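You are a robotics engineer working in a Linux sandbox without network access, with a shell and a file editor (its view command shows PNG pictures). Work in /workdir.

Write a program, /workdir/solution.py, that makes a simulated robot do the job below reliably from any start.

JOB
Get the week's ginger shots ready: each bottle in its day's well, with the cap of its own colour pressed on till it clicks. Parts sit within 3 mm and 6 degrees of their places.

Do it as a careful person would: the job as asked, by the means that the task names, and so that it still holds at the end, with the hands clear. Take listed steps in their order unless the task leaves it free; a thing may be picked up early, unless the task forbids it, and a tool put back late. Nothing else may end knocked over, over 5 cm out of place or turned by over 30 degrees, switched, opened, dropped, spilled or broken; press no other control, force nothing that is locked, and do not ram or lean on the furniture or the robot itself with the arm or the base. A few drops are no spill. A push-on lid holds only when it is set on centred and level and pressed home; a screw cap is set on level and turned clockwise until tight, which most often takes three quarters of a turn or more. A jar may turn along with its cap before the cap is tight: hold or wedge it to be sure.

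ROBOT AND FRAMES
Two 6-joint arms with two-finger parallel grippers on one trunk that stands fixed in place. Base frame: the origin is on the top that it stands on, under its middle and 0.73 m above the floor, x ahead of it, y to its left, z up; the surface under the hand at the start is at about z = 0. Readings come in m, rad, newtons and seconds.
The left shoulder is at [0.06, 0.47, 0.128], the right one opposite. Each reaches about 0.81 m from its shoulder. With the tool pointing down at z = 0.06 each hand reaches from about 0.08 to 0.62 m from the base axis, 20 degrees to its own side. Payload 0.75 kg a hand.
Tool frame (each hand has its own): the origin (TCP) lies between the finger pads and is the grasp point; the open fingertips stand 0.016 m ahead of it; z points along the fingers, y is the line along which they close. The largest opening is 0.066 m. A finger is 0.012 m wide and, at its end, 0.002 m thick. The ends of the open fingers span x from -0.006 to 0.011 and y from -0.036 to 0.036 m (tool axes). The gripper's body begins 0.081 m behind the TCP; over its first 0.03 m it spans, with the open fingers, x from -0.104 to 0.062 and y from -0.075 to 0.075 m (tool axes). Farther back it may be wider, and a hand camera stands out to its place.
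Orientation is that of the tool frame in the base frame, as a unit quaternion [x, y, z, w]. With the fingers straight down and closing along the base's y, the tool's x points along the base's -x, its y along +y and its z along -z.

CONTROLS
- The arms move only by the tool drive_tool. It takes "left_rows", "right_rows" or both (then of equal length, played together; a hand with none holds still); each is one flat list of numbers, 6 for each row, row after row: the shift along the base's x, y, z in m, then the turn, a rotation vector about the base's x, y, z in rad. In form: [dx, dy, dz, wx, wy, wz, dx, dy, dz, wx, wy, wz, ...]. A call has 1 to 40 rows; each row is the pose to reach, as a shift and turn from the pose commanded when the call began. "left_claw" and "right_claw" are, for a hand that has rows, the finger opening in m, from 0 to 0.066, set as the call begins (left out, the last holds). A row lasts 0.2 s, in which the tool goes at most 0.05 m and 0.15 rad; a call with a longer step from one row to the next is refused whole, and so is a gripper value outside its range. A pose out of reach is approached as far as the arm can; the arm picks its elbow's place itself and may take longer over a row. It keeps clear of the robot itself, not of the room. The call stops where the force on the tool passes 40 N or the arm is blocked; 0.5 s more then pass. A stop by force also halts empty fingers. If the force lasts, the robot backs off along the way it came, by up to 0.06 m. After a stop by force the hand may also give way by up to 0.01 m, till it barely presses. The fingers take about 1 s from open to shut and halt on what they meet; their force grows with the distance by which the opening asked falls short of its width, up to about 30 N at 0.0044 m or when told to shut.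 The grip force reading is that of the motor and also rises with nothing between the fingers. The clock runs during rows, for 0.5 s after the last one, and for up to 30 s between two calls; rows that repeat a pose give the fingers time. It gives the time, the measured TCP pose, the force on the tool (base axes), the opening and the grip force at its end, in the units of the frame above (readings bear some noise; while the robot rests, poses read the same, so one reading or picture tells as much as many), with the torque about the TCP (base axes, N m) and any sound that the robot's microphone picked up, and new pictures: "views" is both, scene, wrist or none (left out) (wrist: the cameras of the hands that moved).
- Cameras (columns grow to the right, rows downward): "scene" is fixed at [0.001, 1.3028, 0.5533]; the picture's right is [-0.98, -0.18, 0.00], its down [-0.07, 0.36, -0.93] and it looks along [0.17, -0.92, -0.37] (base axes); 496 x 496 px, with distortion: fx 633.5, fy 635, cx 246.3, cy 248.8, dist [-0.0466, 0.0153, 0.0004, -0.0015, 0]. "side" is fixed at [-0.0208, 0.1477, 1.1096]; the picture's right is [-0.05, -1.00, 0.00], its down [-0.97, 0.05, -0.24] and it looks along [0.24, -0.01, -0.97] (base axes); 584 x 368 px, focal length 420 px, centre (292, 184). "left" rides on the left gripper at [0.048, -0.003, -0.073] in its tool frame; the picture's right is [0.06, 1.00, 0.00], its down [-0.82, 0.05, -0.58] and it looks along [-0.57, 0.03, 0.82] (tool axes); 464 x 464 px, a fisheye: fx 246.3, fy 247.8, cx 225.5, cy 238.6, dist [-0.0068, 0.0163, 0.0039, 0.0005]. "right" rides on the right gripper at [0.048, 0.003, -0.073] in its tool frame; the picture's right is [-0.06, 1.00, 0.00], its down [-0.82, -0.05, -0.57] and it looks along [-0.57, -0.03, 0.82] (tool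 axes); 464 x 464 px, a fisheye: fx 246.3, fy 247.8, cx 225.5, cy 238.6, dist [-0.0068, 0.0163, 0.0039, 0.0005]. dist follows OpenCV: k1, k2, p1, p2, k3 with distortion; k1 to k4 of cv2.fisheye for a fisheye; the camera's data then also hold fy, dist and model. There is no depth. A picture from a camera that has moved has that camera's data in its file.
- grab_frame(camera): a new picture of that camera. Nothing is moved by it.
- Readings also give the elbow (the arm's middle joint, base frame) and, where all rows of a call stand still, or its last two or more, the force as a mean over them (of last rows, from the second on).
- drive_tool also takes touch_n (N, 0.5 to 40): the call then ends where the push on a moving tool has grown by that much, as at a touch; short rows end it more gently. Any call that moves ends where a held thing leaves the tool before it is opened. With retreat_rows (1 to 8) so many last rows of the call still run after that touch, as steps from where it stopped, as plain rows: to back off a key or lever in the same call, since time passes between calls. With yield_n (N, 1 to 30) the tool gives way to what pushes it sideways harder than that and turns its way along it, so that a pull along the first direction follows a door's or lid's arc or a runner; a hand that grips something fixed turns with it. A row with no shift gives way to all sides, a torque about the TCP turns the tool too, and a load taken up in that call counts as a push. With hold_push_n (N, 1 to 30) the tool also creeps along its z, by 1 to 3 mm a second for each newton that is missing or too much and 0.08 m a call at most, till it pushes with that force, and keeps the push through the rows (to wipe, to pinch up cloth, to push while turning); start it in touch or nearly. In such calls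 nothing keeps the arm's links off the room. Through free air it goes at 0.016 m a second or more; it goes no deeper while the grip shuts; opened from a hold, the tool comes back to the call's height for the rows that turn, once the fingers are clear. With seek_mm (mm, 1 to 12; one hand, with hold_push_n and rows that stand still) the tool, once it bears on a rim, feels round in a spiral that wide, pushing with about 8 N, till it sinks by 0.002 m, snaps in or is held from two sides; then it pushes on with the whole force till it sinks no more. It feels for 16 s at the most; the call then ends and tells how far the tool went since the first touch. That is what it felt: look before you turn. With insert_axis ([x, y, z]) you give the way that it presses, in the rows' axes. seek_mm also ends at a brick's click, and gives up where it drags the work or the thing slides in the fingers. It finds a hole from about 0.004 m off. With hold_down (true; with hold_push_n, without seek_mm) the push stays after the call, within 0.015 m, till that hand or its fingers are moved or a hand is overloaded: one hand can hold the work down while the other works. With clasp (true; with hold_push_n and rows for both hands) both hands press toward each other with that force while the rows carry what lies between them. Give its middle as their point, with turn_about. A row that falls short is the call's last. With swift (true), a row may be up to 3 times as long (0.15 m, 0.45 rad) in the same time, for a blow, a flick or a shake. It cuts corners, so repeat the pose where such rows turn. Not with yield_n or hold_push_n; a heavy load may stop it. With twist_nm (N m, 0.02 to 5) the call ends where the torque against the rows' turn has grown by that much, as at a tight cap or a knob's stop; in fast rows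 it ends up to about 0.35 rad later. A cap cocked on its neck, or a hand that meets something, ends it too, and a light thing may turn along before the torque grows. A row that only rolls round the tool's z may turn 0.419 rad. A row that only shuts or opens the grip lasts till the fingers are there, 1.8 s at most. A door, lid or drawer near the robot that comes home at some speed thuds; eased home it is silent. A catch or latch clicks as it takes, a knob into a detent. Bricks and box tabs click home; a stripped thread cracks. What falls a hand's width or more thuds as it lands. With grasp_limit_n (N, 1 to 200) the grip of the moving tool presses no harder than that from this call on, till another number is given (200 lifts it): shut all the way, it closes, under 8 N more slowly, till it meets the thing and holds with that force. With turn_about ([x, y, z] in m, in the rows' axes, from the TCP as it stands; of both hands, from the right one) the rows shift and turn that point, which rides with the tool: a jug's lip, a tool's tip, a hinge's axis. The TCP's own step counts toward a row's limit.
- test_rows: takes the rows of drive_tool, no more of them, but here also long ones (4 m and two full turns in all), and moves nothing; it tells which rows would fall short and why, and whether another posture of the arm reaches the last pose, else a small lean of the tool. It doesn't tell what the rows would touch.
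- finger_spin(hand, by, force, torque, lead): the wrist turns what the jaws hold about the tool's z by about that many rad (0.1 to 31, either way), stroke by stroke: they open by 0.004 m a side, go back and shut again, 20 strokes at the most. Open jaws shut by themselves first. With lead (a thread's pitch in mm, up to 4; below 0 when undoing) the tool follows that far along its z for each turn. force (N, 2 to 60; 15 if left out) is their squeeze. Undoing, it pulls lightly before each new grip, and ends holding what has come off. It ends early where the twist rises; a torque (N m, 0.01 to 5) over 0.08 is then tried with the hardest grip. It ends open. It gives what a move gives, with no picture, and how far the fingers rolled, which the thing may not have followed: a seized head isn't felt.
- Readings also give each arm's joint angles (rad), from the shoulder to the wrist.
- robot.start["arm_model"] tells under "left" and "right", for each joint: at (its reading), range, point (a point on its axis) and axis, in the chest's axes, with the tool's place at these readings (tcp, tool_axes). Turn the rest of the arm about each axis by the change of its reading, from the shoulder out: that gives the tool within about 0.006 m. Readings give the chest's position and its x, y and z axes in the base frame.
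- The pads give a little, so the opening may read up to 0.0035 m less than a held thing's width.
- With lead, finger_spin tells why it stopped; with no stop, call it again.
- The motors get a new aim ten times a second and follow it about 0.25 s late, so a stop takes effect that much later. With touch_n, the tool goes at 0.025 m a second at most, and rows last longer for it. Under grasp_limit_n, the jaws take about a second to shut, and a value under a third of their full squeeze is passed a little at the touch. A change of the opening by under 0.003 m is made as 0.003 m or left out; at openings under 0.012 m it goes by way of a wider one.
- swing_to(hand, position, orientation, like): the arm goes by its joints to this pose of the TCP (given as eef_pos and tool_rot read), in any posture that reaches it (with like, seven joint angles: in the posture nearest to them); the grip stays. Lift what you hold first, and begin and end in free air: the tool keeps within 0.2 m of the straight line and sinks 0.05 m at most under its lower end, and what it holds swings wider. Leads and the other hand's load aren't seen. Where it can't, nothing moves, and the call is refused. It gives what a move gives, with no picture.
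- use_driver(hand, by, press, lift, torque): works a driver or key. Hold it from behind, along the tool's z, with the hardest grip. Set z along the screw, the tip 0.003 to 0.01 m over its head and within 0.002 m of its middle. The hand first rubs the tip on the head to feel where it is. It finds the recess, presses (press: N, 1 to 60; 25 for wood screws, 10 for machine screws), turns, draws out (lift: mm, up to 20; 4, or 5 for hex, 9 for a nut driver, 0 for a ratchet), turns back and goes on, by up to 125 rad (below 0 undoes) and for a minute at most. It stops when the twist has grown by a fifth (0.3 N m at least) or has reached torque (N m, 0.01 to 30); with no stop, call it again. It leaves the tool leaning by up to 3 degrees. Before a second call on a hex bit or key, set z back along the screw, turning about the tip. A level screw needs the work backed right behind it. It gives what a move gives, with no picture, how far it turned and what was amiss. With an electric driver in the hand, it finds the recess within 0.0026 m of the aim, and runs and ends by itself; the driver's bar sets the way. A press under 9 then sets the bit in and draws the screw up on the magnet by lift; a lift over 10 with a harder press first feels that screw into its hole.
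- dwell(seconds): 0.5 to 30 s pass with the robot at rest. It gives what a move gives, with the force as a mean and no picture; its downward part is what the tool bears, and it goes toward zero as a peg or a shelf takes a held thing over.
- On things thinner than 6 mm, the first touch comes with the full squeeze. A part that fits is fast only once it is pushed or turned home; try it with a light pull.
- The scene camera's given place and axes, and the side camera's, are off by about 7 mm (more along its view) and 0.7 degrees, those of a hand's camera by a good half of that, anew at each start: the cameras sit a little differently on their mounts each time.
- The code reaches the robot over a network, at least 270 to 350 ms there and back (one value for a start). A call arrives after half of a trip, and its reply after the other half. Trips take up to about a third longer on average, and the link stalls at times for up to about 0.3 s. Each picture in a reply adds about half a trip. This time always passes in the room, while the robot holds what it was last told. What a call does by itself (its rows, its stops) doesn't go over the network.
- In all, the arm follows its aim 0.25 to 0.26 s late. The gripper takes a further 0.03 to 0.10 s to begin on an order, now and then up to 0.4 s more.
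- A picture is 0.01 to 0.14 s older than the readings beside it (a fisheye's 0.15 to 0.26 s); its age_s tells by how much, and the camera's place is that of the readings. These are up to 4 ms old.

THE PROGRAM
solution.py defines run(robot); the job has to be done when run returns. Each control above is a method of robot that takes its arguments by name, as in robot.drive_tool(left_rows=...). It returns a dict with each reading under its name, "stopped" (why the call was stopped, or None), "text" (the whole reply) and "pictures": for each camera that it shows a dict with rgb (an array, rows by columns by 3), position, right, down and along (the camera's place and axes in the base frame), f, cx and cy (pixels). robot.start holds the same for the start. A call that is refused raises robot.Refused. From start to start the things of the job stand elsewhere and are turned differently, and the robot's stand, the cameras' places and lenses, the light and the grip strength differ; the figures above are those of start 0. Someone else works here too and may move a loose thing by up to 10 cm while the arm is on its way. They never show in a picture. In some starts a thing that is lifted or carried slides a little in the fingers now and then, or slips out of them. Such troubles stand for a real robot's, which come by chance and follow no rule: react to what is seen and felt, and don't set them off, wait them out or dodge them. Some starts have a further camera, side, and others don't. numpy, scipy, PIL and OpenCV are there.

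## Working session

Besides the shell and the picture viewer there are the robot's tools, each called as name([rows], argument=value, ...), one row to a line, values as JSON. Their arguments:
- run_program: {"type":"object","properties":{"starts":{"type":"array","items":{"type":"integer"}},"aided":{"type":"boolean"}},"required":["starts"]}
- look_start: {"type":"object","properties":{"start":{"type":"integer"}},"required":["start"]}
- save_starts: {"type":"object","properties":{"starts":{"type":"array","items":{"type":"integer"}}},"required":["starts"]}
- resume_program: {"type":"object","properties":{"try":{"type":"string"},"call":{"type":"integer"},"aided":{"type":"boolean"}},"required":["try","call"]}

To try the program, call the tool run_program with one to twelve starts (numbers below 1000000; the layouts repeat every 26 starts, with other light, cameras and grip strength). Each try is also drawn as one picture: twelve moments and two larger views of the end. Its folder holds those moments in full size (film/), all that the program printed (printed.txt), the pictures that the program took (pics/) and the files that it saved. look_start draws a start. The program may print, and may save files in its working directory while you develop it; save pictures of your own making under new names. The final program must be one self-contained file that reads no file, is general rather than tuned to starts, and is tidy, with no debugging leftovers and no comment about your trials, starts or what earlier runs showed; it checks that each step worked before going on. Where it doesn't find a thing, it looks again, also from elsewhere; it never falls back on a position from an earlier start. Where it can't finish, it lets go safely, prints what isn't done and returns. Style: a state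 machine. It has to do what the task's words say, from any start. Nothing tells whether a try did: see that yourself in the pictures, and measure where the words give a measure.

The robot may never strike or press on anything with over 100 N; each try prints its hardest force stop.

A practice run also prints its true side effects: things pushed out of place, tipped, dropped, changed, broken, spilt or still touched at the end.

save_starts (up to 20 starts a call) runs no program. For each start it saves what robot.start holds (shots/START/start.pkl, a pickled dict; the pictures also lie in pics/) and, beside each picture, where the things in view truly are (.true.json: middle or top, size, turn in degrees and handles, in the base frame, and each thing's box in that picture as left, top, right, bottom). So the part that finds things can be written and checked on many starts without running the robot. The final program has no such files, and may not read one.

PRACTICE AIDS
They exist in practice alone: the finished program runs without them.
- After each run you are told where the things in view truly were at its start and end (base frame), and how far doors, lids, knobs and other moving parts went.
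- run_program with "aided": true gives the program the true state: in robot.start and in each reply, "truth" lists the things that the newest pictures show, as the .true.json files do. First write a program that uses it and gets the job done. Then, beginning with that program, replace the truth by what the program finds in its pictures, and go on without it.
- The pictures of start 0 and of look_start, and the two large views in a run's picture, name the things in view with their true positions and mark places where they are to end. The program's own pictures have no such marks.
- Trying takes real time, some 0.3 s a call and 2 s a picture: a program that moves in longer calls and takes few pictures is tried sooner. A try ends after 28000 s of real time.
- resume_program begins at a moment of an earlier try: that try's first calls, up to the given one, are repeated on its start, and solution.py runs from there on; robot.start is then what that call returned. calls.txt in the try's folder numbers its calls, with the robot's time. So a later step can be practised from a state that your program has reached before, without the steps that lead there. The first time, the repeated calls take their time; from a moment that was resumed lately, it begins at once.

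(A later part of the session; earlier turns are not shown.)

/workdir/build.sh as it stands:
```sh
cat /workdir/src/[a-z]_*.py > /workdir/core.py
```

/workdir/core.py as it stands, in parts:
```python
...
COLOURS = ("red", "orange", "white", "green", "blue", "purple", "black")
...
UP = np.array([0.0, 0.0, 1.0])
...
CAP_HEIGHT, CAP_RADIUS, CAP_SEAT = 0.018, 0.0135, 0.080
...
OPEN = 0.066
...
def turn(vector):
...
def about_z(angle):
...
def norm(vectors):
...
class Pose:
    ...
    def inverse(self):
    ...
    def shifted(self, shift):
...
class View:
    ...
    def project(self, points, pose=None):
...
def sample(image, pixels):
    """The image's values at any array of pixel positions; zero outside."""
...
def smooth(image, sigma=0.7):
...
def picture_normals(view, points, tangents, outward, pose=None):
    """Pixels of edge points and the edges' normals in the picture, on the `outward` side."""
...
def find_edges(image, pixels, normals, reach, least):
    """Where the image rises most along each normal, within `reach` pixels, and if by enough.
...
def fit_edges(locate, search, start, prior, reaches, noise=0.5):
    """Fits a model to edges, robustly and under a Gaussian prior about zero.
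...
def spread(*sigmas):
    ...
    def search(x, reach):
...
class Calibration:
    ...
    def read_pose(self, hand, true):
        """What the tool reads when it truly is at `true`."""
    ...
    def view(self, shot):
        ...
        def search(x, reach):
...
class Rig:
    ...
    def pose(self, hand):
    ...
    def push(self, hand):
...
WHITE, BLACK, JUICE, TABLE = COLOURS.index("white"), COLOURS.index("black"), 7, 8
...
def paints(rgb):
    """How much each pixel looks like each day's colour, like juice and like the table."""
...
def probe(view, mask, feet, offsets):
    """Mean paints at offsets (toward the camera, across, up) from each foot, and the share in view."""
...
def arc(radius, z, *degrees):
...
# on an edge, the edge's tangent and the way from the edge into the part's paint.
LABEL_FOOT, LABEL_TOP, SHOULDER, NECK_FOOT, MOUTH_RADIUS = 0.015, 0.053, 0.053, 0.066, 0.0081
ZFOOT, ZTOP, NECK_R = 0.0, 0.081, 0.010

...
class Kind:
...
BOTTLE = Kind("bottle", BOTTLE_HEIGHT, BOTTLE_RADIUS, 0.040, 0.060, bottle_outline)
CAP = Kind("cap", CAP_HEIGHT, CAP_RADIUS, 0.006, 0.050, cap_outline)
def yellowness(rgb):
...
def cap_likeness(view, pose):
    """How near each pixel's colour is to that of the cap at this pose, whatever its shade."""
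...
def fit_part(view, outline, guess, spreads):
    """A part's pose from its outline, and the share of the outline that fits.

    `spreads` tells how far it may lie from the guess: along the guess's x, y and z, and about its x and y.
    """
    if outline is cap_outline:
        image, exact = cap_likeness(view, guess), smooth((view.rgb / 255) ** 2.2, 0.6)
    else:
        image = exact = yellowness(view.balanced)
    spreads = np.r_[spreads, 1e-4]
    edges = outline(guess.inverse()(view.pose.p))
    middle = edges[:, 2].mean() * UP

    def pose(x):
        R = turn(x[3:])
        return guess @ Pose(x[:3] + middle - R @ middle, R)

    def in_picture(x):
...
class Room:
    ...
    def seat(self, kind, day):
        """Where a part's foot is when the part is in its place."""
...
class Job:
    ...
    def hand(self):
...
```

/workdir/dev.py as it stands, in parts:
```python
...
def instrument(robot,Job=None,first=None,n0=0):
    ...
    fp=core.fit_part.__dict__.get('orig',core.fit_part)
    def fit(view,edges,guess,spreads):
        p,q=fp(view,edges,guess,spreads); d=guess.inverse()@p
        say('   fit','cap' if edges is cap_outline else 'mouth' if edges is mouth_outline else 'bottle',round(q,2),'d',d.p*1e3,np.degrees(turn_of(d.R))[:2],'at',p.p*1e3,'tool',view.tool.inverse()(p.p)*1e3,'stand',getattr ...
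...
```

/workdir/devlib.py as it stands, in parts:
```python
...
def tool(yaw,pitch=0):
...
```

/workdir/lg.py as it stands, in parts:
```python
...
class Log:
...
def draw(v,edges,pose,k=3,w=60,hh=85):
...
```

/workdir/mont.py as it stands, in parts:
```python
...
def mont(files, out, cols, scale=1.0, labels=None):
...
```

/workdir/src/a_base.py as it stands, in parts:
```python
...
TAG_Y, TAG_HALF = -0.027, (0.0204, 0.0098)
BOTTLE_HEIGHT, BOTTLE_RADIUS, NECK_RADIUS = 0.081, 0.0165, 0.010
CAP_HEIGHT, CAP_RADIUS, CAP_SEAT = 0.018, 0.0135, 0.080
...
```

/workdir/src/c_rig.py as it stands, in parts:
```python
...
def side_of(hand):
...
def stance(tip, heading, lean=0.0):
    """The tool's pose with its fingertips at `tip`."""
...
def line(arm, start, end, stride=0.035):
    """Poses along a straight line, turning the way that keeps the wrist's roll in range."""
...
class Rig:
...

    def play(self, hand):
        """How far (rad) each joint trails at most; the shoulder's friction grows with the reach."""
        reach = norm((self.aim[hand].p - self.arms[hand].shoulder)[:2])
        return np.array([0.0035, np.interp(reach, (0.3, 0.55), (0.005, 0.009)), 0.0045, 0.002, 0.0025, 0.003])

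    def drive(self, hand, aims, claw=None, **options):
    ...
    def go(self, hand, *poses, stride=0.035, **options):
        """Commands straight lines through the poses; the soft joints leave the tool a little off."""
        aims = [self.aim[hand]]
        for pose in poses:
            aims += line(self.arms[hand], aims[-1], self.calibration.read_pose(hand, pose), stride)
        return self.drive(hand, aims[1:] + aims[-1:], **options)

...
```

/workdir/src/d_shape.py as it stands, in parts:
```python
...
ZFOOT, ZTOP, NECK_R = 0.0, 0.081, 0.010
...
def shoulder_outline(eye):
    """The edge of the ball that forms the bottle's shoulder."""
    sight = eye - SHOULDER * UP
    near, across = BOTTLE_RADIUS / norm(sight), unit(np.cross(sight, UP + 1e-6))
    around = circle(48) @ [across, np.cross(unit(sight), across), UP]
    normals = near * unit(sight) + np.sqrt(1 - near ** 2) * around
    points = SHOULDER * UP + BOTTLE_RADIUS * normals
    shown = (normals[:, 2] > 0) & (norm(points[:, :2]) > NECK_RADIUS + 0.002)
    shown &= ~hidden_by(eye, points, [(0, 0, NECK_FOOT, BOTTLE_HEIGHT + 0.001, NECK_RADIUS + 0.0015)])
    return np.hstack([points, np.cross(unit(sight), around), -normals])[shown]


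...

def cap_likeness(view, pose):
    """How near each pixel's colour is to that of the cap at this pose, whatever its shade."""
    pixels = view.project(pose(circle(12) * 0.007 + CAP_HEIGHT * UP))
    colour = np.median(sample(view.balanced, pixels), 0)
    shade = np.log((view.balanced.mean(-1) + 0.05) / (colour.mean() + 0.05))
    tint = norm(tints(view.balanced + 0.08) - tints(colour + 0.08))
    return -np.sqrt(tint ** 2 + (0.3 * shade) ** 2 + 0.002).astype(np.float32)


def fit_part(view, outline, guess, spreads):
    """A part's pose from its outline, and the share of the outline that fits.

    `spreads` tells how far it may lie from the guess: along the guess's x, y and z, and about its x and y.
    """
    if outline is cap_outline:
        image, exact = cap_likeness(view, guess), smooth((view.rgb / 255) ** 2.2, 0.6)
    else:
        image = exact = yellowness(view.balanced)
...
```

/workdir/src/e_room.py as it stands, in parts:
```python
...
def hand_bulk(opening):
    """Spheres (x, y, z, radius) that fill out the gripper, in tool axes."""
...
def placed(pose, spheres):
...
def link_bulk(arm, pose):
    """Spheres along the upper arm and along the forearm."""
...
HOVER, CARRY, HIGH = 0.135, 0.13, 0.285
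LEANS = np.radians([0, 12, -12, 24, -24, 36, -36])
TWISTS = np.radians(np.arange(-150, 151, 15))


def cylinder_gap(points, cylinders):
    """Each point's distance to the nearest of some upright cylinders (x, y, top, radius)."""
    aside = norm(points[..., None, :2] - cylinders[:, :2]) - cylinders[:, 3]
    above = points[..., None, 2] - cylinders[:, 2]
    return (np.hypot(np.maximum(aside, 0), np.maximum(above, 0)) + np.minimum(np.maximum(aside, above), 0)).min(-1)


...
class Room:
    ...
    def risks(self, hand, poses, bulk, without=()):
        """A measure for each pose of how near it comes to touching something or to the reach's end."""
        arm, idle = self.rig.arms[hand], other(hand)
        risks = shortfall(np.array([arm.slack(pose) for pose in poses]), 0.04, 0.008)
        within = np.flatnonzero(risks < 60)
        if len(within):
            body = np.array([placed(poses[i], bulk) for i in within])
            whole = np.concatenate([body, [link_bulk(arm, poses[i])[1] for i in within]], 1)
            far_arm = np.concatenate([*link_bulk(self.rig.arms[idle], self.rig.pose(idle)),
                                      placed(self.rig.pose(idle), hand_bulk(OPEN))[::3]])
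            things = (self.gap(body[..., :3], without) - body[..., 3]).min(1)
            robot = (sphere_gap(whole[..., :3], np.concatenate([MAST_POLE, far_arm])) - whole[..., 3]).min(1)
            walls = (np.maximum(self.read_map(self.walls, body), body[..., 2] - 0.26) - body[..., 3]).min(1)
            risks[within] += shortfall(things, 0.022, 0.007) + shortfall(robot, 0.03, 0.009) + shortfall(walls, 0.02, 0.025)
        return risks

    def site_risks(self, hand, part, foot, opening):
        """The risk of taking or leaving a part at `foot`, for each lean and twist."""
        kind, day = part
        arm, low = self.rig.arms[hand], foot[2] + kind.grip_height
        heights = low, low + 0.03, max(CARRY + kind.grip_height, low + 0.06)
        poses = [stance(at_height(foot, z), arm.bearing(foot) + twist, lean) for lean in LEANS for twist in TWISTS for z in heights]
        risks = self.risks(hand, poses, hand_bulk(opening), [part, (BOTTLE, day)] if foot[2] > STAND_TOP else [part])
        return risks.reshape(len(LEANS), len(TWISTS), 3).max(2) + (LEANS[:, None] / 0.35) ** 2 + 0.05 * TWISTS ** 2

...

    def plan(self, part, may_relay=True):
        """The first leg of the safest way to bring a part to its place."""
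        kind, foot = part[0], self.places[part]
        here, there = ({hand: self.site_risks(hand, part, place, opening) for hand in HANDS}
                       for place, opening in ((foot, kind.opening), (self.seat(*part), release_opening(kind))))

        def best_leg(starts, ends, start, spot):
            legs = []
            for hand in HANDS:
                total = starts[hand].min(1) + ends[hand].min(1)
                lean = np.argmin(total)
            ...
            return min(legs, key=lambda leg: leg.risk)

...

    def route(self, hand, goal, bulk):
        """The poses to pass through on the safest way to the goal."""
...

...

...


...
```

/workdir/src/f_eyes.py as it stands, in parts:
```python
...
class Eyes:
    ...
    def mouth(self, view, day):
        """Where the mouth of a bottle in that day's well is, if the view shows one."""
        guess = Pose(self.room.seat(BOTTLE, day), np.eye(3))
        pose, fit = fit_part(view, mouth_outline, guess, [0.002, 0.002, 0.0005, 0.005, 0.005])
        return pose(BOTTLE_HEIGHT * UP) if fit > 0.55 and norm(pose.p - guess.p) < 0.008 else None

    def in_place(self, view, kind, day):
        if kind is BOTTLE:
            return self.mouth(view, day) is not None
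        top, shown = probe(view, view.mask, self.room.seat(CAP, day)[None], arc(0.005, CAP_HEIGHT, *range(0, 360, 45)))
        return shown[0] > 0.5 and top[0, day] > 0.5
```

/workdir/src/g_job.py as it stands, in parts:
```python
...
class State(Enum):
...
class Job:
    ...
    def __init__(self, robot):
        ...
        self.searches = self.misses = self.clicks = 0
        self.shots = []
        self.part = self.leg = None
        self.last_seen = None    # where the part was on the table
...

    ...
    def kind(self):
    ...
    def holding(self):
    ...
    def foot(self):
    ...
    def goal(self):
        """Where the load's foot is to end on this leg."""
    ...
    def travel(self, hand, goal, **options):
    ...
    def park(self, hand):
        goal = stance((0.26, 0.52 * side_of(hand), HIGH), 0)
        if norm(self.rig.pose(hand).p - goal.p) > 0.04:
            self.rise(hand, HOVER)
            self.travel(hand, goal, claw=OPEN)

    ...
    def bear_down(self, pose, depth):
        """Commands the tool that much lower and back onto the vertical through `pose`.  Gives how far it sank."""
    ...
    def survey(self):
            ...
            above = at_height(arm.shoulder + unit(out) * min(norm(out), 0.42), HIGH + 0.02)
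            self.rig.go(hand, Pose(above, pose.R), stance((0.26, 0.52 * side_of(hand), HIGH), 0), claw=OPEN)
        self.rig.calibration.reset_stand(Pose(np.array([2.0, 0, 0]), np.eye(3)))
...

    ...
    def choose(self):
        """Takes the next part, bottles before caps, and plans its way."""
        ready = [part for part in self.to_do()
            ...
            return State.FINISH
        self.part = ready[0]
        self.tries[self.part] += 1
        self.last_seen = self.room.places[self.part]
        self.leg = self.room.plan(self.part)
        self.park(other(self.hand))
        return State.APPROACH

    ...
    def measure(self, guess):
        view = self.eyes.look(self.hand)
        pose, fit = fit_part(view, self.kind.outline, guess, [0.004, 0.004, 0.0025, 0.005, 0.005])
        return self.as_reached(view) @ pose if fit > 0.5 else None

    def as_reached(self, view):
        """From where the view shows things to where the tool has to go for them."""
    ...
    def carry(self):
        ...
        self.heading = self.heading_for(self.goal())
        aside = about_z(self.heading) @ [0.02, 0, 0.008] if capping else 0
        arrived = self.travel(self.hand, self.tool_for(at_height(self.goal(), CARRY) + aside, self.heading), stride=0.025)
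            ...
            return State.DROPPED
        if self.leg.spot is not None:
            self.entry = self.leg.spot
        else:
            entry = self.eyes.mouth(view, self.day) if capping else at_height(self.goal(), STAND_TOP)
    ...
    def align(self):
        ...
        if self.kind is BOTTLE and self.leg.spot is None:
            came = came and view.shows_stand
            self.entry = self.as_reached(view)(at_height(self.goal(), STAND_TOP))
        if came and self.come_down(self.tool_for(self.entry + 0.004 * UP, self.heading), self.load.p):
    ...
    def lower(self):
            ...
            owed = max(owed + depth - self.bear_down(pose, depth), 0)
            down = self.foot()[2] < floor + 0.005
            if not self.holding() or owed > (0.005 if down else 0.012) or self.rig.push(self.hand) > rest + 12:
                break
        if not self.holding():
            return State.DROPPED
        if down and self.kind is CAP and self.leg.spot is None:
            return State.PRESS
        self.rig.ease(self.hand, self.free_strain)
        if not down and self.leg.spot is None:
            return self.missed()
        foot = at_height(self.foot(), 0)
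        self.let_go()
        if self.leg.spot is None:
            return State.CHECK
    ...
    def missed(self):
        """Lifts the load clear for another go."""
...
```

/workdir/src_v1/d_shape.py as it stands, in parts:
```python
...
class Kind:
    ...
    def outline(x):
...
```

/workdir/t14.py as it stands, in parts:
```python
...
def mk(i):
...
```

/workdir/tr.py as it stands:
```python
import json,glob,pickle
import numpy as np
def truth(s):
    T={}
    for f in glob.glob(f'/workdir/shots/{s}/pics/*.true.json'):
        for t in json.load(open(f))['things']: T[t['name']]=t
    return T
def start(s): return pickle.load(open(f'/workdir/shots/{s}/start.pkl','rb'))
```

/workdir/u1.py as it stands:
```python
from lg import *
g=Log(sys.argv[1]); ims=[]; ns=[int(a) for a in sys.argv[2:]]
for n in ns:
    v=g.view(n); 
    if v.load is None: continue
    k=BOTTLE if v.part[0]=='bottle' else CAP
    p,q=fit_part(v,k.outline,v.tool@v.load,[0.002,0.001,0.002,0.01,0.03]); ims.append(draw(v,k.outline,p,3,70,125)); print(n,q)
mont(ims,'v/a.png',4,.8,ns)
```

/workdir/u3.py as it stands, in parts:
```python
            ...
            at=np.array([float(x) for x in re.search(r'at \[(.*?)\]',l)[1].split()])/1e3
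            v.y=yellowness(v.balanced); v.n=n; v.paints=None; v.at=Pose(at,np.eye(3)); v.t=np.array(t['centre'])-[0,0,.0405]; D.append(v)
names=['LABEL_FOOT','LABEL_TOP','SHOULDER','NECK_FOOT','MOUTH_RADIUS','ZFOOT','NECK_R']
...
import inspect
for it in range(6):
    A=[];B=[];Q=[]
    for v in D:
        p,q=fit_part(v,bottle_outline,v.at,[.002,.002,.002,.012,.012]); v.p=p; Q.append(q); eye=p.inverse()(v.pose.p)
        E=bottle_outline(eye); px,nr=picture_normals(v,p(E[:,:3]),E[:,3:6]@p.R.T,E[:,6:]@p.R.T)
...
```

View /workdir/v/a.png

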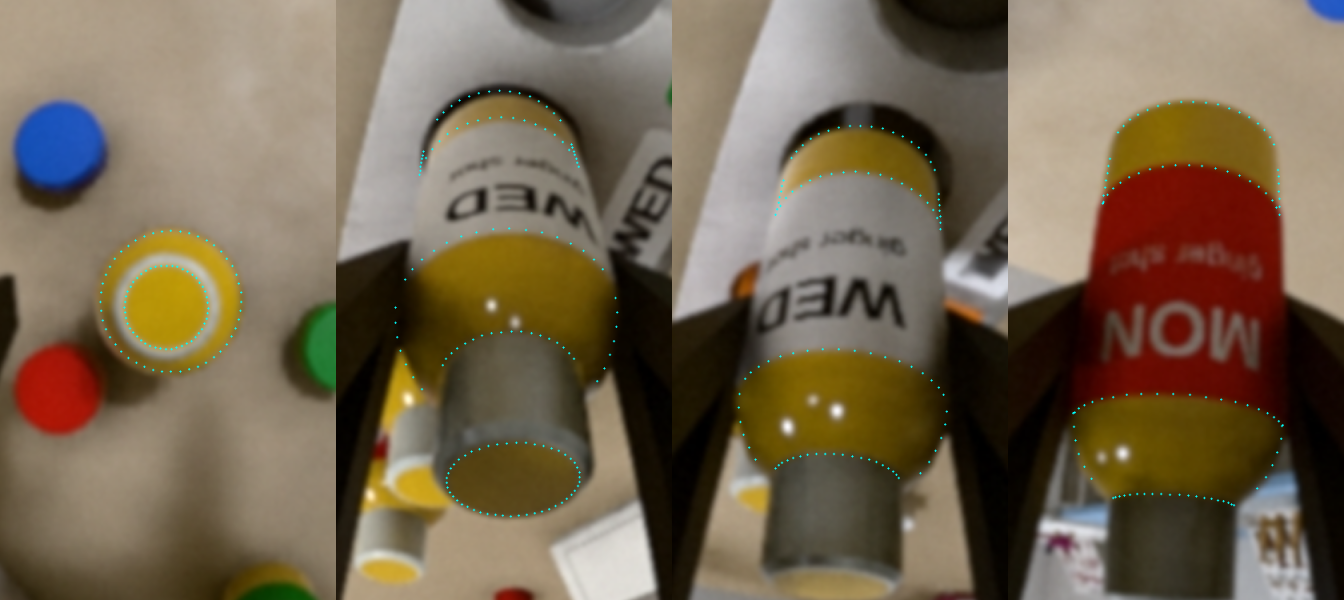

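```bash
cd /workdir && python - <<'EOF'
p='src/d_shape.py'; s=open(p).read()
s=s.replace('''    if outline is cap_outline:
        image, exact = cap_likeness(view, guess), smooth((view.rgb / 255) ** 2.2, 0.6)
    else:
        image = exact = yellowness(view.balanced)
''','''    image = cap_likeness(view, guess) if outline is cap_outline else yellowness(view.balanced)
    exact = smooth((view.rgb / 255) ** 2.2, 0.6)
''')
s=s.replace("0.015, 0.053, 0.053, 0.066, 0.0081","0.0148, 0.0535, 0.052, 0.0655, 0.0078").replace("0.0, 0.081, 0.010","-0.0004, 0.081, 0.0095")
open(p,'w').write(s)
EOF
sh build.sh; sed -i 's/v.y=yellowness(v.balanced)/v.y=smooth((v.rgb\/255)**2.2,.6)/; s/range(6)/range(5)/' u3.py; python u3.py
cat > u4.py <<'EOF'
from lg import *
import core,re
D=[]
for rd in sys.argv[1:]:
    g=Log(rd); txt=open(rd+'/log.txt').read().split('\n')
    for i,l in enumerate(txt):
        if 'fit cap' in l and 'PIC' in txt[i-1]:
            n=int(txt[i-1].split()[0]); v=g.view(n); t=v.T.get(COLOURS[v.part[1]]+' bottle cap')
            if not t or t['tilt']>2: continue
            at=np.array([float(x) for x in re.search(r'at \[(.*?)\]',l)[1].split()])/1e3; t=np.array(t['centre'])-[0,0,.009]
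            p,q=fit_part(v,cap_outline,Pose(at,np.eye(3)),[.003,.003,.004,.01,.01]); eye=p.inverse()(v.pose.p)
            D.append((int(np.degrees(np.arctan2(norm(eye[:2]),eye[2]-.009))),n,COLOURS[v.part[1]][:3],'held' if v.load else 'free',round(q,2),(p.p-t)[2]*1e3,(at-t)[2]*1e3))
D.sort()
for lo,hi in((0,12),(12,22),(22,32),(32,45),(45,90)):
    for k in('free','held'):
        S=[d for d in D if lo<=d[0]<hi and d[3]==k]
        if S: print(lo,k,len(S),'q min %.2f mean %.2f'%(min(d[4] for d in S),np.mean([d[4] for d in S])),'dz',np.round([d[5] for d in S][:12],1),'old %.1f'%np.mean([d[6] for d in S]))
EOF
python u4.py runs/012_start1 runs/009_start0
```

```text
46
0.798 0.54 {'LABEL_FOOT': 14.96, 'LABEL_TOP': 54.03, 'SHOULDER': 52.43, 'NECK_FOOT': 65.42, 'MOUTH_RADIUS': 7.99, 'ZFOOT': 0.19, 'NECK_R': 9.42}
0.85 0.44 {'LABEL_FOOT': 15.07, 'LABEL_TOP': 54.12, 'SHOULDER': 52.64, 'NECK_FOOT': 65.38, 'MOUTH_RADIUS': 8.08, 'ZFOOT': 0.36, 'NECK_R': 9.4}
0.851 0.43 {'LABEL_FOOT': 15.1, 'LABEL_TOP': 54.13, 'SHOULDER': 52.74, 'NECK_FOOT': 65.36, 'MOUTH_RADIUS': 8.14, 'ZFOOT': 0.42, 'NECK_R': 9.38}
0.849 0.45 {'LABEL_FOOT': 15.19, 'LABEL_TOP': 54.12, 'SHOULDER': 52.75, 'NECK_FOOT': 65.38, 'MOUTH_RADIUS': 8.12, 'ZFOOT': 0.51, 'NECK_R': 9.4}
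0.852 0.43 {'LABEL_FOOT': 15.21, 'LABEL_TOP': 54.11, 'SHOULDER': 52.75, 'NECK_FOOT': 65.39, 'MOUTH_RADIUS': 8.1, 'ZFOOT': 0.52, 'NECK_R': 9.41}
280 2 0.76 [ 1.5  -1.31  1.62] [-0.37 -0.07]
284 23 0.95 [ 0.09 -2.42  2.31] [0.41 0.04]
302 27 0.65 [-2.24 -1.94  2.56] [0.88 2.24]
386 28 0.78 [ 1.14 -2.28  2.6 ] [-0.65 -0.73]
598 29 0.84 [ 5.21 -2.    3.56] [ 0.21 -0.2 ]
570 31 0.8 [ 2.42 -2.32  2.09] [-0.09  0.58]
322 36 0.89 [ 1.93 -0.56  1.35] [-0.74  0.66]
98 36 0.88 [1.77 0.14 1.32] [-0.39  0.4 ]
540 41 0.81 [ 3.1  -2.33  1.69] [-0.68 -0.15]
536 43 0.84 [ 1.34 -2.55  2.11] [-0.22  1.06]
214 47 0.87 [ 0.96 -0.63  0.9 ] [-0.3   0.49]
484 56 0.98 [ 3.08 -2.69  0.68] [-0.34  0.19]
364 57 0.95 [ 2.1  -1.2   0.27] [ 0.51 -0.41]
188 57 0.94 [ 0.33 -0.1   0.25] [1.27 0.05]
394 69 0.92 [ 4.21 -2.36  0.58] [0.94 0.55]
224 72 0.96 [-1.15 -0.92  1.57] [0.49 0.12]
0 free 2 q min 0.90 mean 0.92 dz [ 1.9 -1.2] old 2.5
0 held 4 q min 0.91 mean 0.98 dz [2.3 0.8 2.1 0.5] old 5.0
12 free 4 q min 0.79 mean 0.89 dz [-2.9 -1.2 -1.   0.5] old -1.3
12 held 9 q min 0.55 mean 0.75 dz [-1.6  1.  -4.3 -3.1  0.1 -9.4  5.8 -6.4  0.4] old 0.1
22 free 8 q min 0.79 mean 0.91 dz [-1.6  0.4 -1.4  1.3  0.7 -0.4 -1.5  2.2] old -0.2
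22 held 28 q min 0.61 mean 0.91 dz [-0.7  0.4 -0.4 -0.3 -0.3 -0.9 -0.3 -0.7  2.3  1.  -1.5  1. ] old -0.5
32 free 2 q min 0.80 mean 0.88 dz [-0.9 -1.8] old -1.5
32 held 3 q min 0.85 mean 0.87 dz [-1.8 -0.9 -0.8] old -1.1
45 free 2 q min 0.36 mean 0.59 dz [-0.3  2.8] old 0.1
45 held 6 q min 0.80 mean 0.89 dz [-0.7 -0.4 -3.3 -1.3  0.7  0.6] old -0.9
```

```bash
cd /workdir && python - <<'EOF'
p='src/d_shape.py'; s=open(p).read()
s=s.replace("0.0148, 0.0535, 0.052, 0.0655, 0.0078","0.015, 0.054, 0.0526, 0.0653, 0.0081").replace("ZFOOT, ZTOP, NECK_R = -0.0004, 0.081, 0.0095\n","")
s=s.replace("ZTOP","BOTTLE_HEIGHT").replace("NECK_R,","NECK_RADIUS,").replace("ZFOOT","0.0003")
open(p,'w').write(s)
p='src/a_base.py'; s=open(p).read()
s=s.replace("0.081, 0.0165, 0.010","0.081, 0.0165, 0.0094")
open(p,'w').write(s)
p='u4.py'; s=open(p).read()
s=s.replace("(at-t)[2]*1e3))","(at-t)[2]*1e3,draw(v,cap_outline,p,4,50,50)))")
s+="""
S=sorted(D,key=lambda d:-abs(d[5])-10*(1-d[4]))[:8]; print([d[:5] for d in S]); mont([d[7] for d in S],'v/a.png',4,.7,[round(d[5]) for d in S])
"""
open(p,'w').write(s)
EOF
sh build.sh; python u4.py runs/012_start1 runs/009_start0 | tail -1
```

```text
[(15, 806, 'pur', 'held', np.float64(0.74)), (16, 613, 'whi', 'held', np.float64(0.63)), (16, 801, 'pur', 'held', np.float64(0.7)), (56, 848, 'bla', 'free', np.float64(0.36)), (15, 734, 'gre', 'held', np.float64(0.55)), (15, 739, 'gre', 'held', np.float64(0.55)), (12, 597, 'whi', 'free', np.float64(0.79)), (30, 838, 'pur', 'held', np.float64(0.61))]
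```

View /workdir/v/a.png

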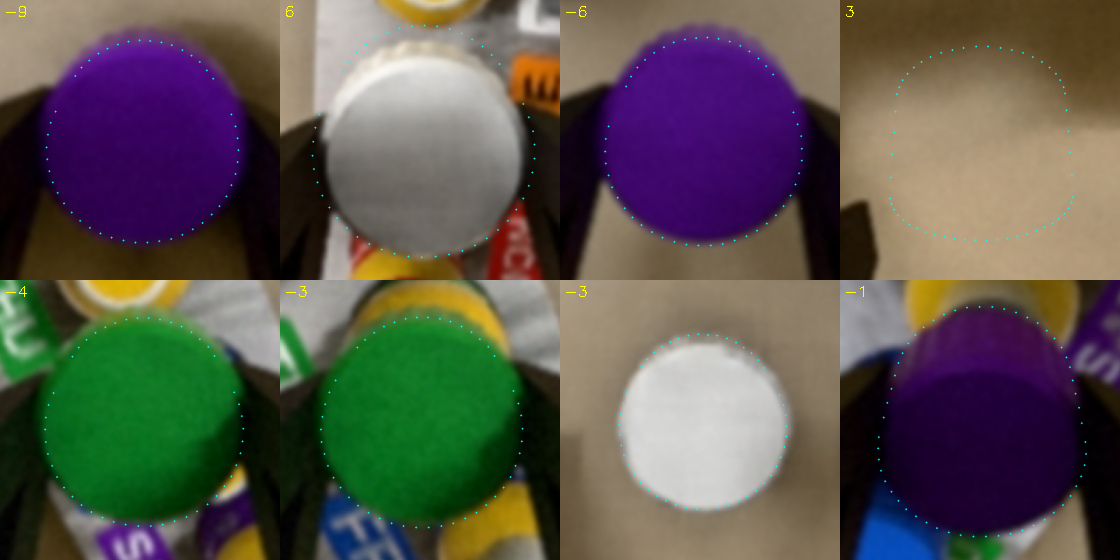

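```bash
cd /workdir && python - <<'EOF'
p='src/d_shape.py'; s=open(p).read()
s=s[:s.index('def fit_part(')]+'''def fit_part(view, outline, day, guess, spreads):
    """A part's pose from its outline, and the share of the outline that fits.

    `spreads` tells how far it may lie from the guess: along the guess's x, y and z, and about its x and y.
    """
    if outline is cap_outline:
        rough = [cap_likeness(view, guess), 0.4 * smooth(view.paints[..., day], 1.0)]
    else:
        rough = [yellowness(view.balanced)]
    exact = smooth((view.rgb / 255) ** 2.2, 0.6)
    spreads = np.r_[spreads, 1e-4]
    first = outline(guess.inverse()(view.pose.p))
    middle = first[:, 2].mean() * UP
    tries = np.r_[[np.zeros(6)], np.random.default_rng(0).normal(size=(400, 6)) * spreads]

    def pose(x):
        R = turn(x[3:])
        return guess @ Pose(x[:3] + middle - R @ middle, R)

    def in_picture(x, edges):
        at = pose(x)
        return picture_normals(view, at(edges[:, :3]), edges[:, 3:6] @ at.R.T, edges[:, 6:] @ at.R.T)

    def contrast(x, image):
        pixels, normals = in_picture(x, first)
        rise = sample(image, pixels + 2 * normals) - sample(image, pixels - 2 * normals)
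        return np.mean(np.tanh(rise / 0.16) * sample(view.mask, pixels)) - 0.004 * np.sum((x / spreads) ** 2)

    def refine(x, image, reaches):
        edges = outline(pose(x).inverse()(view.pose.p))

        def search(x, reach):
            pixels, normals = in_picture(x, edges)
            seen, found = find_edges(image, pixels, normals, reach, 0.04)
            return seen, normals, found, sample(view.mask, pixels) > 0.5

        x, _, good, visible = fit_edges(lambda x: view.project(pose(x)(edges[:, :3])), search, x, spread(spreads), reaches)
        return x, good.sum() / max(visible.sum(), 0.5 * len(edges))

    fits = [refine(np.zeros(6), exact, (5, 3, 2, 2))]
    for image in rough:
        x = max(tries, key=lambda x: contrast(x, image))
        x = max(x + 0.3 * tries[:100], key=lambda x: contrast(x, image))
        fits += [refine(start, exact, (3, 2, 2)) for start in (x, refine(x, image, (5, 4))[0])]
    x, share = max(fits, key=lambda fit: fit[1] - 0.015 * np.sum((fit[0] / spreads) ** 2))
    return pose(x), share
'''
open(p,'w').write(s)
import re
for p in('src/f_eyes.py','src/g_job.py'):
    s=open(p).read(); s=s.replace('mouth_outline, guess','mouth_outline, day, guess').replace('self.kind.outline, ','self.kind.outline, self.day, '); open(p,'w').write(s)
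s=open('dev.py').read(); s=s.replace('def fit(view,edges,guess','def fit(view,edges,day,guess').replace('fp(view,edges,guess','fp(view,edges,day,guess'); open('dev.py','w').write(s)
s=open('u1.py').read(); s=s.replace('k.outline,v.tool','k.outline,v.part[1],v.tool'); open('u1.py','w').write(s)
s=open('u3.py').read(); s=s.replace('bottle_outline,v.at','bottle_outline,0,v.at'); open('u3.py','w').write(s)
s=open('u4.py').read(); s=s.replace("p,q=fit_part(v,cap_outline,Pose(at,np.eye(3)),[.003,.003,.004,.01,.01])","g0=v.pose.p+(at-v.pose.p)*(t[2]-v.pose.p[2])/(at[2]-v.pose.p[2])+np.random.normal(size=3)*.0012; p,q=fit_part(v,cap_outline,v.part[1],Pose(g0,np.eye(3)),[.002,.002,.002,.01,.01])"); open('u4.py','w').write(s)
EOF
sh build.sh; time python u4.py runs/012_start1 runs/009_start0
```

```text
0 free 2 q min 0.94 mean 0.95 dz [ 1.8 -1.1] old 2.5
0 held 4 q min 0.91 mean 0.98 dz [2.2 0.8 2.1 0.4] old 5.0
12 free 5 q min 0.75 mean 0.86 dz [-2.8  0.2 -0.9 -1.5  0.5] old -1.4
12 held 9 q min 0.65 mean 0.87 dz [ 1.3 -1.8  1.   1.4 -0.3  0.  -3.2  4.8 -0.2] old 0.1
22 free 7 q min 0.82 mean 0.94 dz [ 0.6 -1.2  1.2  0.8 -0.4 -1.3  1.4] old 0.0
22 held 28 q min 0.64 mean 0.92 dz [-0.6  0.4 -0.1 -0.4 -0.8 -0.2 -0.6  2.1  0.9 -1.3  0.7 -0.9] old -0.5
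32 free 2 q min 0.84 mean 0.90 dz [-0.9 -1.6] old -1.5
32 held 3 q min 0.87 mean 0.91 dz [-1.8 -0.9 -0.7] old -1.1
45 free 2 q min 0.45 mean 0.64 dz [-0.4  0.9] old 0.1
45 held 6 q min 0.80 mean 0.90 dz [-0.7 -3.1 -0.3 -1.2  0.6  0.6] old -0.9
[(16, 613, 'whi', 'held', np.float64(0.65)), (55, 848, 'bla', 'free', np.float64(0.45)), (12, 597, 'whi', 'free', np.float64(0.75)), (15, 806, 'pur', 'held', np.float64(0.84)), (15, 734, 'gre', 'held', np.float64(0.7)), (30, 838, 'pur', 'held', np.float64(0.64)), (15, 611, 'whi', 'held', np.float64(0.81)), (51, 720, 'blu', 'held', np.float64(0.95))]
real	0m14.730s
user	0m14.379s
sys	0m0.626s
```

View /workdir/v/a.png

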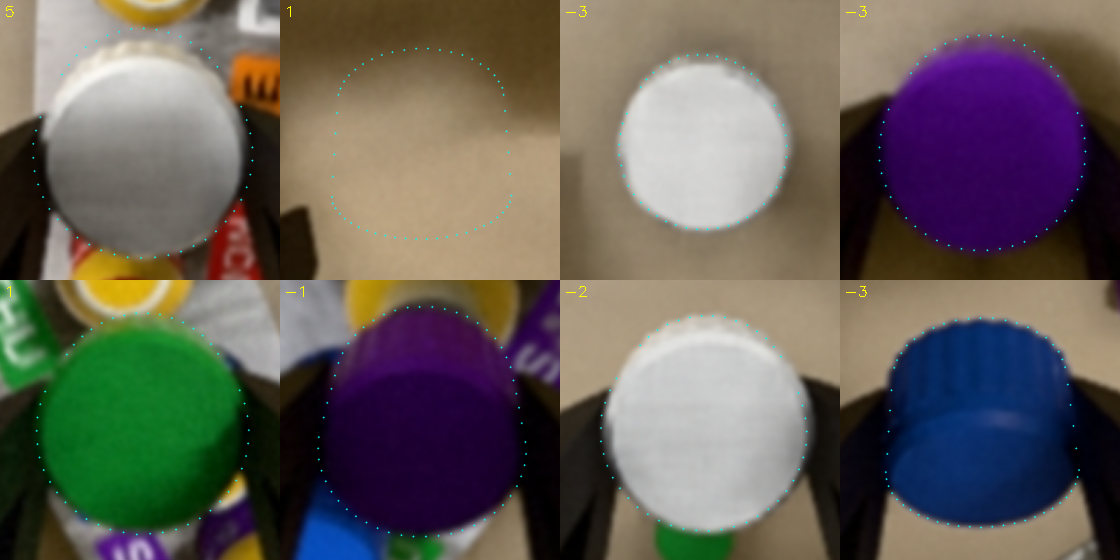

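```bash
cd /workdir && python - <<'EOF'
def sub(p,*pairs):
    s=open(p).read()
    for a,b in zip(pairs[::2],pairs[1::2]):
        assert a in s,(p,a); s=s.replace(a,b)
    open(p,'w').write(s)
sub('src/d_shape.py',"return seen, normals, found, sample(view.mask, pixels) > 0.5","return seen, normals, found, found | (sample(view.mask, pixels) > 0.5)")
sub('src/c_rig.py','''            aims += line(self.arms[hand], aims[-1], self.calibration.read_pose(hand, pose), stride)
''','''            sag = np.interp(self.reach(hand, pose), (0.42, 0.68), (0, 0.017))
            aims += line(self.arms[hand], aims[-1], self.calibration.read_pose(hand, pose.shifted(sag * UP)), stride)
''','''        reach = norm((self.aim[hand].p - self.arms[hand].shoulder)[:2])
        return np.array([0.0035, np.interp(reach, (0.3, 0.55), (0.005, 0.009)), 0.0045, 0.002, 0.0025, 0.003])
''','''        shoulder = np.interp(self.reach(hand, self.aim[hand]), (0.3, 0.55), (0.005, 0.009))
        return np.array([0.0035, shoulder, 0.0045, 0.002, 0.0025, 0.003])
''','''    def play(self''','''    def reach(self, hand, pose):
        return norm((pose.p - self.arms[hand].shoulder)[:2])

    def play(self''')
sub('src/e_room.py','''            far_arm = np.concatenate([*link_bulk(self.rig.arms[idle], self.rig.pose(idle)),
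                                      placed(self.rig.pose(idle), hand_bulk(OPEN))[::3]])
''','''            far_arm = np.concatenate([*link_bulk(self.rig.arms[idle], parked(idle)), placed(parked(idle), hand_bulk(OPEN))[::3]])
''','''def cylinder_gap(''','''def parked(hand):
    return stance((0.26, 0.52 * side_of(hand), HIGH), 0)


def cylinder_gap(''',"def plan(self, part, may_relay=True):","def plan(self, part, may_relay):",
"return risks.reshape(len(LEANS), len(TWISTS), 3).max(2) + (LEANS[:, None] / 0.35) ** 2 + 0.05 * TWISTS ** 2",
"return risks.reshape(len(LEANS), len(TWISTS), 3).max(2) + LEAN_COSTS[:, None] + 0.05 * TWISTS ** 2",
"TWISTS = np","LEAN_COSTS = (LEANS / np.where(LEANS > 0, 0.35, 0.25)) ** 2\nTWISTS = np",
'''    def route(''','''    def easiest(self, parts):
        """The first of the parts that is easy to bring to its place, else the least hard: (part, leg)."""
        options = []
        for may_relay in (False, True):
            for part in parts:
                options.append((part, self.plan(part, may_relay)))
                if options[-1][1].risk < 1.5:
                    return options[-1]
            best = min(options, key=lambda option: option[1].risk)
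            if best[1].risk < 4.0:
                break
        return best

    def route(''')
sub('src/g_job.py','''        goal = stance((0.26, 0.52 * side_of(hand), HIGH), 0)
        if norm(self.rig.pose(hand).p - goal.p) > 0.04:
            self.rise(hand, HOVER)
            self.travel(hand, goal, claw=OPEN)''','''        if norm(self.rig.pose(hand).p - parked(hand).p) > 0.04:
            self.rise(hand, HOVER)
            self.travel(hand, parked(hand), claw=OPEN)''',"Pose(above, pose.R), stance((0.26, 0.52 * side_of(hand), HIGH), 0)","Pose(above, pose.R), parked(hand)",
'''        self.part = ready[0]
        self.tries[self.part] += 1
        self.last_seen = self.room.places[self.part]
        self.leg = self.room.plan(self.part)
''','''        self.part, self.leg = self.room.easiest(sorted(ready, key=lambda part: part != self.part))
        self.tries[self.part] += 1
        self.last_seen = self.room.places[self.part]
''',"Takes the next part, bottles before caps, and plans its way.","Takes the next part, a cap only when its bottle is in, and plans its way.",
"about_z(self.heading) @ [0.02, 0, 0.008]","about_z(self.heading) @ [max(0.022 - 0.06 * self.leg.lean, 0), 0, 0.008]")
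EOF
sh build.sh; cat t14.py
```

```text
import core
class OldShot: pass
from tr import *
from core import *
import time,sys
class Fake:
    def __init__(s,st): s.start=st
def mk(i):
    st=start(i); T=truth(i); rig=Rig(Fake(st)); m=T['marble shot stand']
    rig.calibration.reset_stand(Pose(np.r_[m['centre'][:2],0],about_z(np.radians(m['yaw']))))
    rig.readings=dict(st)
    for h in HANDS:
        p=stance((.26,.52*side_of(h),HIGH),0); rig.readings[h+'_eef_pos']=p.p; rig.readings[h+'_tool_rot']=Rotation.from_matrix(p.R).as_quat()
    room=Room(rig); room.bare[:]=1
    if 'leaflet' in T:
        l=T['leaflet']; loc=Pose(np.r_[l['centre'][:2],0],about_z(np.radians(l['yaw']))).inverse()(room.cells); w=(abs(loc[...,0])<.22)&(abs(loc[...,1])<.1)
        room.walls=MAP_CELL*(ndimage.distance_transform_edt(~w)-ndimage.distance_transform_edt(w))
    for k,n in((BOTTLE,'shot bottle'),(CAP,'bottle cap')):
        for d,c in enumerate(COLOURS):
            if f'{c} {n}' in T: room.places[k,d]=np.r_[T[f'{c} {n}']['centre'][:2],0]
    return room
if __name__=='__main__':
  for i in map(int,sys.argv[1:]):
    room=mk(i); t=time.time(); out=[]
    for k in (BOTTLE,CAP):
        for d in range(7):
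            if (k,d) not in room.places: continue
            s=''
            for n in range(3):
                leg=room.plan((k,d),n<2); s+=f"{leg.hand[0]}{round(np.degrees(leg.lean)) or ''}"+(f"({leg.risk:.0f})" if leg.risk>(3 if leg.spot is None else 5.5) else '')
                if leg.spot is None: break
                room.places[k,d]=leg.spot
            del room.places[k,d]; (room.filled if k is BOTTLE else room.capped).add(d); out.append(s)
    print(i,f'{time.time()-t:.0f}s',*out,flush=True)
```

```bash
cd /workdir && cat > t15.py <<'EOF'
from t14 import *
for i in map(int,sys.argv[1:]):
    room=mk(i); t=time.time(); out=[]; part=None
    while room.places and len(out)<30:
        ready=[(k,d) for k in(BOTTLE,CAP) for d in range(7) if (k,d) in room.places and (k is BOTTLE or d in room.filled or (BOTTLE,d) not in room.places)]
        part,leg=room.easiest(sorted(ready,key=lambda p:p!=part)); k,d=part
        out.append(f"{k.name[0]}{d}{leg.hand[0].upper()}{round(np.degrees(leg.lean)) or ''}{'' if leg.spot is None else '>'}"+(f"({leg.risk:.0f})" if leg.risk>(3 if leg.spot is None else 5.5) else ''))
        if leg.spot is None: del room.places[part]; (room.filled if k is BOTTLE else room.capped).add(d)
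        else: room.places[part]=leg.spot
    print(i,f'{time.time()-t:.0f}s',len(out),*[o for o in out if len(o)>3],flush=True)
EOF
export OMP_NUM_THREADS=1; (python t15.py $(seq 0 12) > o1.txt &  python t15.py $(seq 13 25) > o2.txt; wait); cat o1.txt o2.txt
```

```text
0 28s 18 c3R12 b2L12 c2R-12 c4R24(3) c5R12> c6R12> b0L> b1L>
1 20s 17 c5L-12 c6R24 c3R24(4) b0L> b1L> b2L>
2 15s 16 c4R12 b5R12 b6R12 c3R24 c0R> c1R>
3 42s 21 b1L> b3L> b6L> b2L> b4L> c4L> b0L> c3R-12(8)
4 30s 20 b2R12 b0L> b4L> b6L> b5L> b3L> b1L12>
5 18s 17 c3L24(3) c0R24(3) c5R> c4R> c1R>
6 24s 17 c0R12 b3L12 c3L12 b5L> b4L> b6L>
7 19s 16 c1R12 b3L12 c3L12 c0R24 b5L> b4L> b6R24(4) c6R-12
8 24s 18 b1R12 c2L12 c4L24(4) c5L> c6L> b0R> c3L>
9 24s 17 c1R12 b2L12 b3L> b5L> b4L12> b6R24(4)
10 14s 15 c3R12 b0L12 c5R> b6L24(4) c6L12
11 31s 19 b1L12 c1R12 c0R24 b3L> b5L> c5R12 b4L> b6L> c6R12 b2L12>(6)
12 28s 18 c3R12 c2R24 c0R> c1R> b5L> b6L> b4L24(5)
13 24s 18 b3L12 c5R24 c6R> b0L> b1L> b2L>
14 19s 18 c0R-12 b4R12 b6L> b2L> b3L> b5L>
15 20s 17 c0R12 b2L12 b4L12> b4R12 c4R12 b6L> b5L>
16 16s 15 c3R12 b5L12 c2R12 c1R24(4) c0R12> c0L12 b6R24(4)
17 24s 18 b4L12 b1L12> b2L12> b3L12> b0L12>
18 19s 18 c4R12 b5L12 c0R> c1R> c2R> b6L> c6R12
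19 21s 17 c6R12 b2R12 b4L12(4) b0L> b1L> b3L>
20 18s 17 b5L12 c2R24 c0R12> c0L12 c1R12> c1L12 b6L>
21 21s 18 c1R12 b2R12 c0R24 b4L> b6L> b3L> b5L>
22 21s 16 c1R12 b3L12 c0R24 b6L> b5L> b2L24(4) c2R12
23 13s 16 c4R12 b6L12 c3L24 c0R> c1R>
24 34s 20 b6L12 c6R12 b1L> b3L> b4L> b2L> b5L> b0L24>(6)
25 19s 16 b4L12 c1R24 b2L-12 c2R12 b5L> c0R>
```

```bash
cd /workdir && cat > ed.py <<'EOF'
def sub(p,*pairs):
    s=open('/workdir/'+p).read()
    for a,b in zip(pairs[::2],pairs[1::2]):
        assert a in s,(p,a); s=s.replace(a,b)
    open('/workdir/'+p,'w').write(s)
EOF
python - <<'EOF'
from ed import sub
sub('src/d_shape.py','''def cap_likeness(''','''def paint_shows(view, kind, day, foot):
    """How well the view shows the part's own paint where a part with its foot there would have it."""
    if kind is BOTTLE:
        return probe(view, view.mask, foot[None], arc(0.0135, 0.061, -60, -30, 0, 30, 60))[0][0, JUICE]
    return probe(view, view.mask, foot[None], arc(0.006, CAP_HEIGHT, *range(0, 360, 45)))[0][0, day]


def cap_likeness(''')
sub('src/f_eyes.py','''        if kind is BOTTLE:
            return self.mouth(view, day) is not None
        top, shown = probe(view, view.mask, self.room.seat(CAP, day)[None], arc(0.005, CAP_HEIGHT, *range(0, 360, 45)))
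        return shown[0] > 0.5 and top[0, day] > 0.5
''','''        return (paint_shows(view, kind, day, self.room.seat(kind, day)) > 0.3
                and (kind is CAP or self.mouth(view, day) is not None))
''')
sub('src/g_job.py',"return self.as_reached(view) @ pose if fit > 0.5 else None","return self.as_reached(view) @ pose if fit > 0.55 and paint_shows(view, *self.part, pose.p) > 0.3 else None",
"[0.004, 0.004, 0.0025, 0.005, 0.005]","[0.004, 0.004, 0.002, 0.005, 0.005]",
'''        fits = [fit_part(view, self.kind.outline, self.day, view.tool @ self.load, [0.002, 0.001, 0.002, 0.01, 0.03])]
        if fits[0][1] < 0.6:
            fits.append(fit_part(view, self.kind.outline, self.day, view.tool @ self.load, [0.003, 0.001, 0.005, 0.01, 0.1]))
        pose, fit = max(fits, key=lambda each: each[1])
        if fit > 0.45:
            self.load = view.tool.inverse() @ pose
''','''        best, guess = 0.5, view.tool @ self.load
        for spreads in ([0.001, 0.0007, 0.002, 0.005, 0.015], [0.003, 0.001, 0.005, 0.01, 0.08]):
            if best < 0.85:
                pose, fit = fit_part(view, self.kind.outline, self.day, guess, spreads)
                if fit > best:
                    best, self.load = fit + 0.12, view.tool.inverse() @ pose
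''','''            came = came and view.shows_stand
''','''            came = came and (view.shows_stand or self.stand_seen)
''','''        if self.leg.spot is not None:
            self.entry = self.leg.spot
''','''        self.stand_seen = view.shows_stand
        if self.leg.spot is not None:
            self.entry = self.leg.spot
''','''        self.shots = []
''','''        self.shots, self.stand_seen = [], False
''','''            down = self.foot()[2] < floor + 0.005
            if not self.holding() or owed > (0.005 if down else 0.012) or self.rig.push(self.hand) > rest + 12:
                break
        if not self.holding():
            return State.DROPPED
''','''            gap = self.foot()[2] - floor
            if not self.holding() or owed > (0.005 if gap < 0.004 else 0.012) or self.rig.push(self.hand) > rest + 12:
                break
        if not self.holding():
            return State.DROPPED
        down = gap < 0.008
''','''        if not down and self.leg.spot is None:
            return self.missed()
''','''        if not down and self.leg.spot is None:
            while self.foot()[2] < self.entry[2] and self.bear_down(pose, -0.008) < 0:
                pass
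            return self.missed()
''')
EOF
sh build.sh; cat > u5.py <<'EOF'
from lg import *
for rd in sys.argv[1:]:
    g=Log(rd); txt=open(rd+'/log.txt').read().split('\n'); st=''; out={}
    for i,l in enumerate(txt):
        if l.startswith('>>'): st=l.split()[1]
        if 'PIC' in l and st in('GRASP','CHECK'):
            v=g.view(int(l.split()[0])); k=BOTTLE if v.part[0]=='bottle' else CAP; d=v.part[1]
            t=v.T.get(COLOURS[d]+(' shot bottle' if k is BOTTLE else ' bottle cap'))
            if v.load is None and t:
                p,q=fit_part(v,k.outline if st=='GRASP' or k is CAP else mouth_outline,d,Pose(np.array(t['centre'])-[0,0,k.height/2],np.eye(3)),[.003,.003,.002,.005,.005])
                out.setdefault(st+k.name,[]).append('%d:%.1f/%.2f'%(d,paint_shows(v,k,d,p.p),q))
    for k,v in out.items(): print(k,*v)
EOF
python u5.py runs/012_start1 runs/009_start0
```

```text
GRASPbottle 0:1.0/0.91 0:1.0/0.88 0:1.0/0.93 0:1.0/0.79 0:1.0/0.91 0:1.0/0.84 0:1.0/0.93 0:1.0/0.86 0:1.0/0.91 0:1.0/0.89 1:1.0/0.85 2:1.0/0.92 3:1.0/0.90 4:1.0/0.75 5:1.0/0.87 6:1.0/0.71
CHECKbottle 1:1.0/0.82 2:1.0/0.86 3:1.0/0.71 4:1.0/0.71 5:1.0/0.84 6:1.0/0.75
GRASPcap 1:1.0/0.95 2:1.0/0.80 3:1.0/0.92 4:1.0/0.96 5:1.0/0.85 5:1.0/0.95 6:1.0/1.00 6:1.0/0.96 6:1.0/1.00
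CHECKcap 1:1.0/0.92 2:1.0/0.88 3:1.0/1.00 4:1.0/0.98 5:1.0/1.00 6:1.0/0.94
GRASPbottle 0:1.0/0.93 0:1.0/0.86 1:0.8/0.82 2:1.0/0.91 3:1.0/0.95 4:1.0/0.94 5:1.0/0.96 6:1.0/0.93
CHECKbottle 0:1.0/0.94 1:1.0/0.78 2:1.0/0.78 3:1.0/0.91 4:1.0/0.82 5:1.0/0.95 6:1.0/0.82
GRASPcap 0:1.0/0.86 1:1.0/0.84 2:1.0/0.75 3:1.0/0.95 4:1.0/0.84 5:1.0/0.84 6:1.0/0.95 6:1.0/0.77 6:1.0/0.98
CHECKcap 0:1.0/0.88 1:1.0/0.90 2:1.0/0.79 3:1.0/0.91 4:1.0/0.89 5:1.0/0.88 6:1.0/0.92
```

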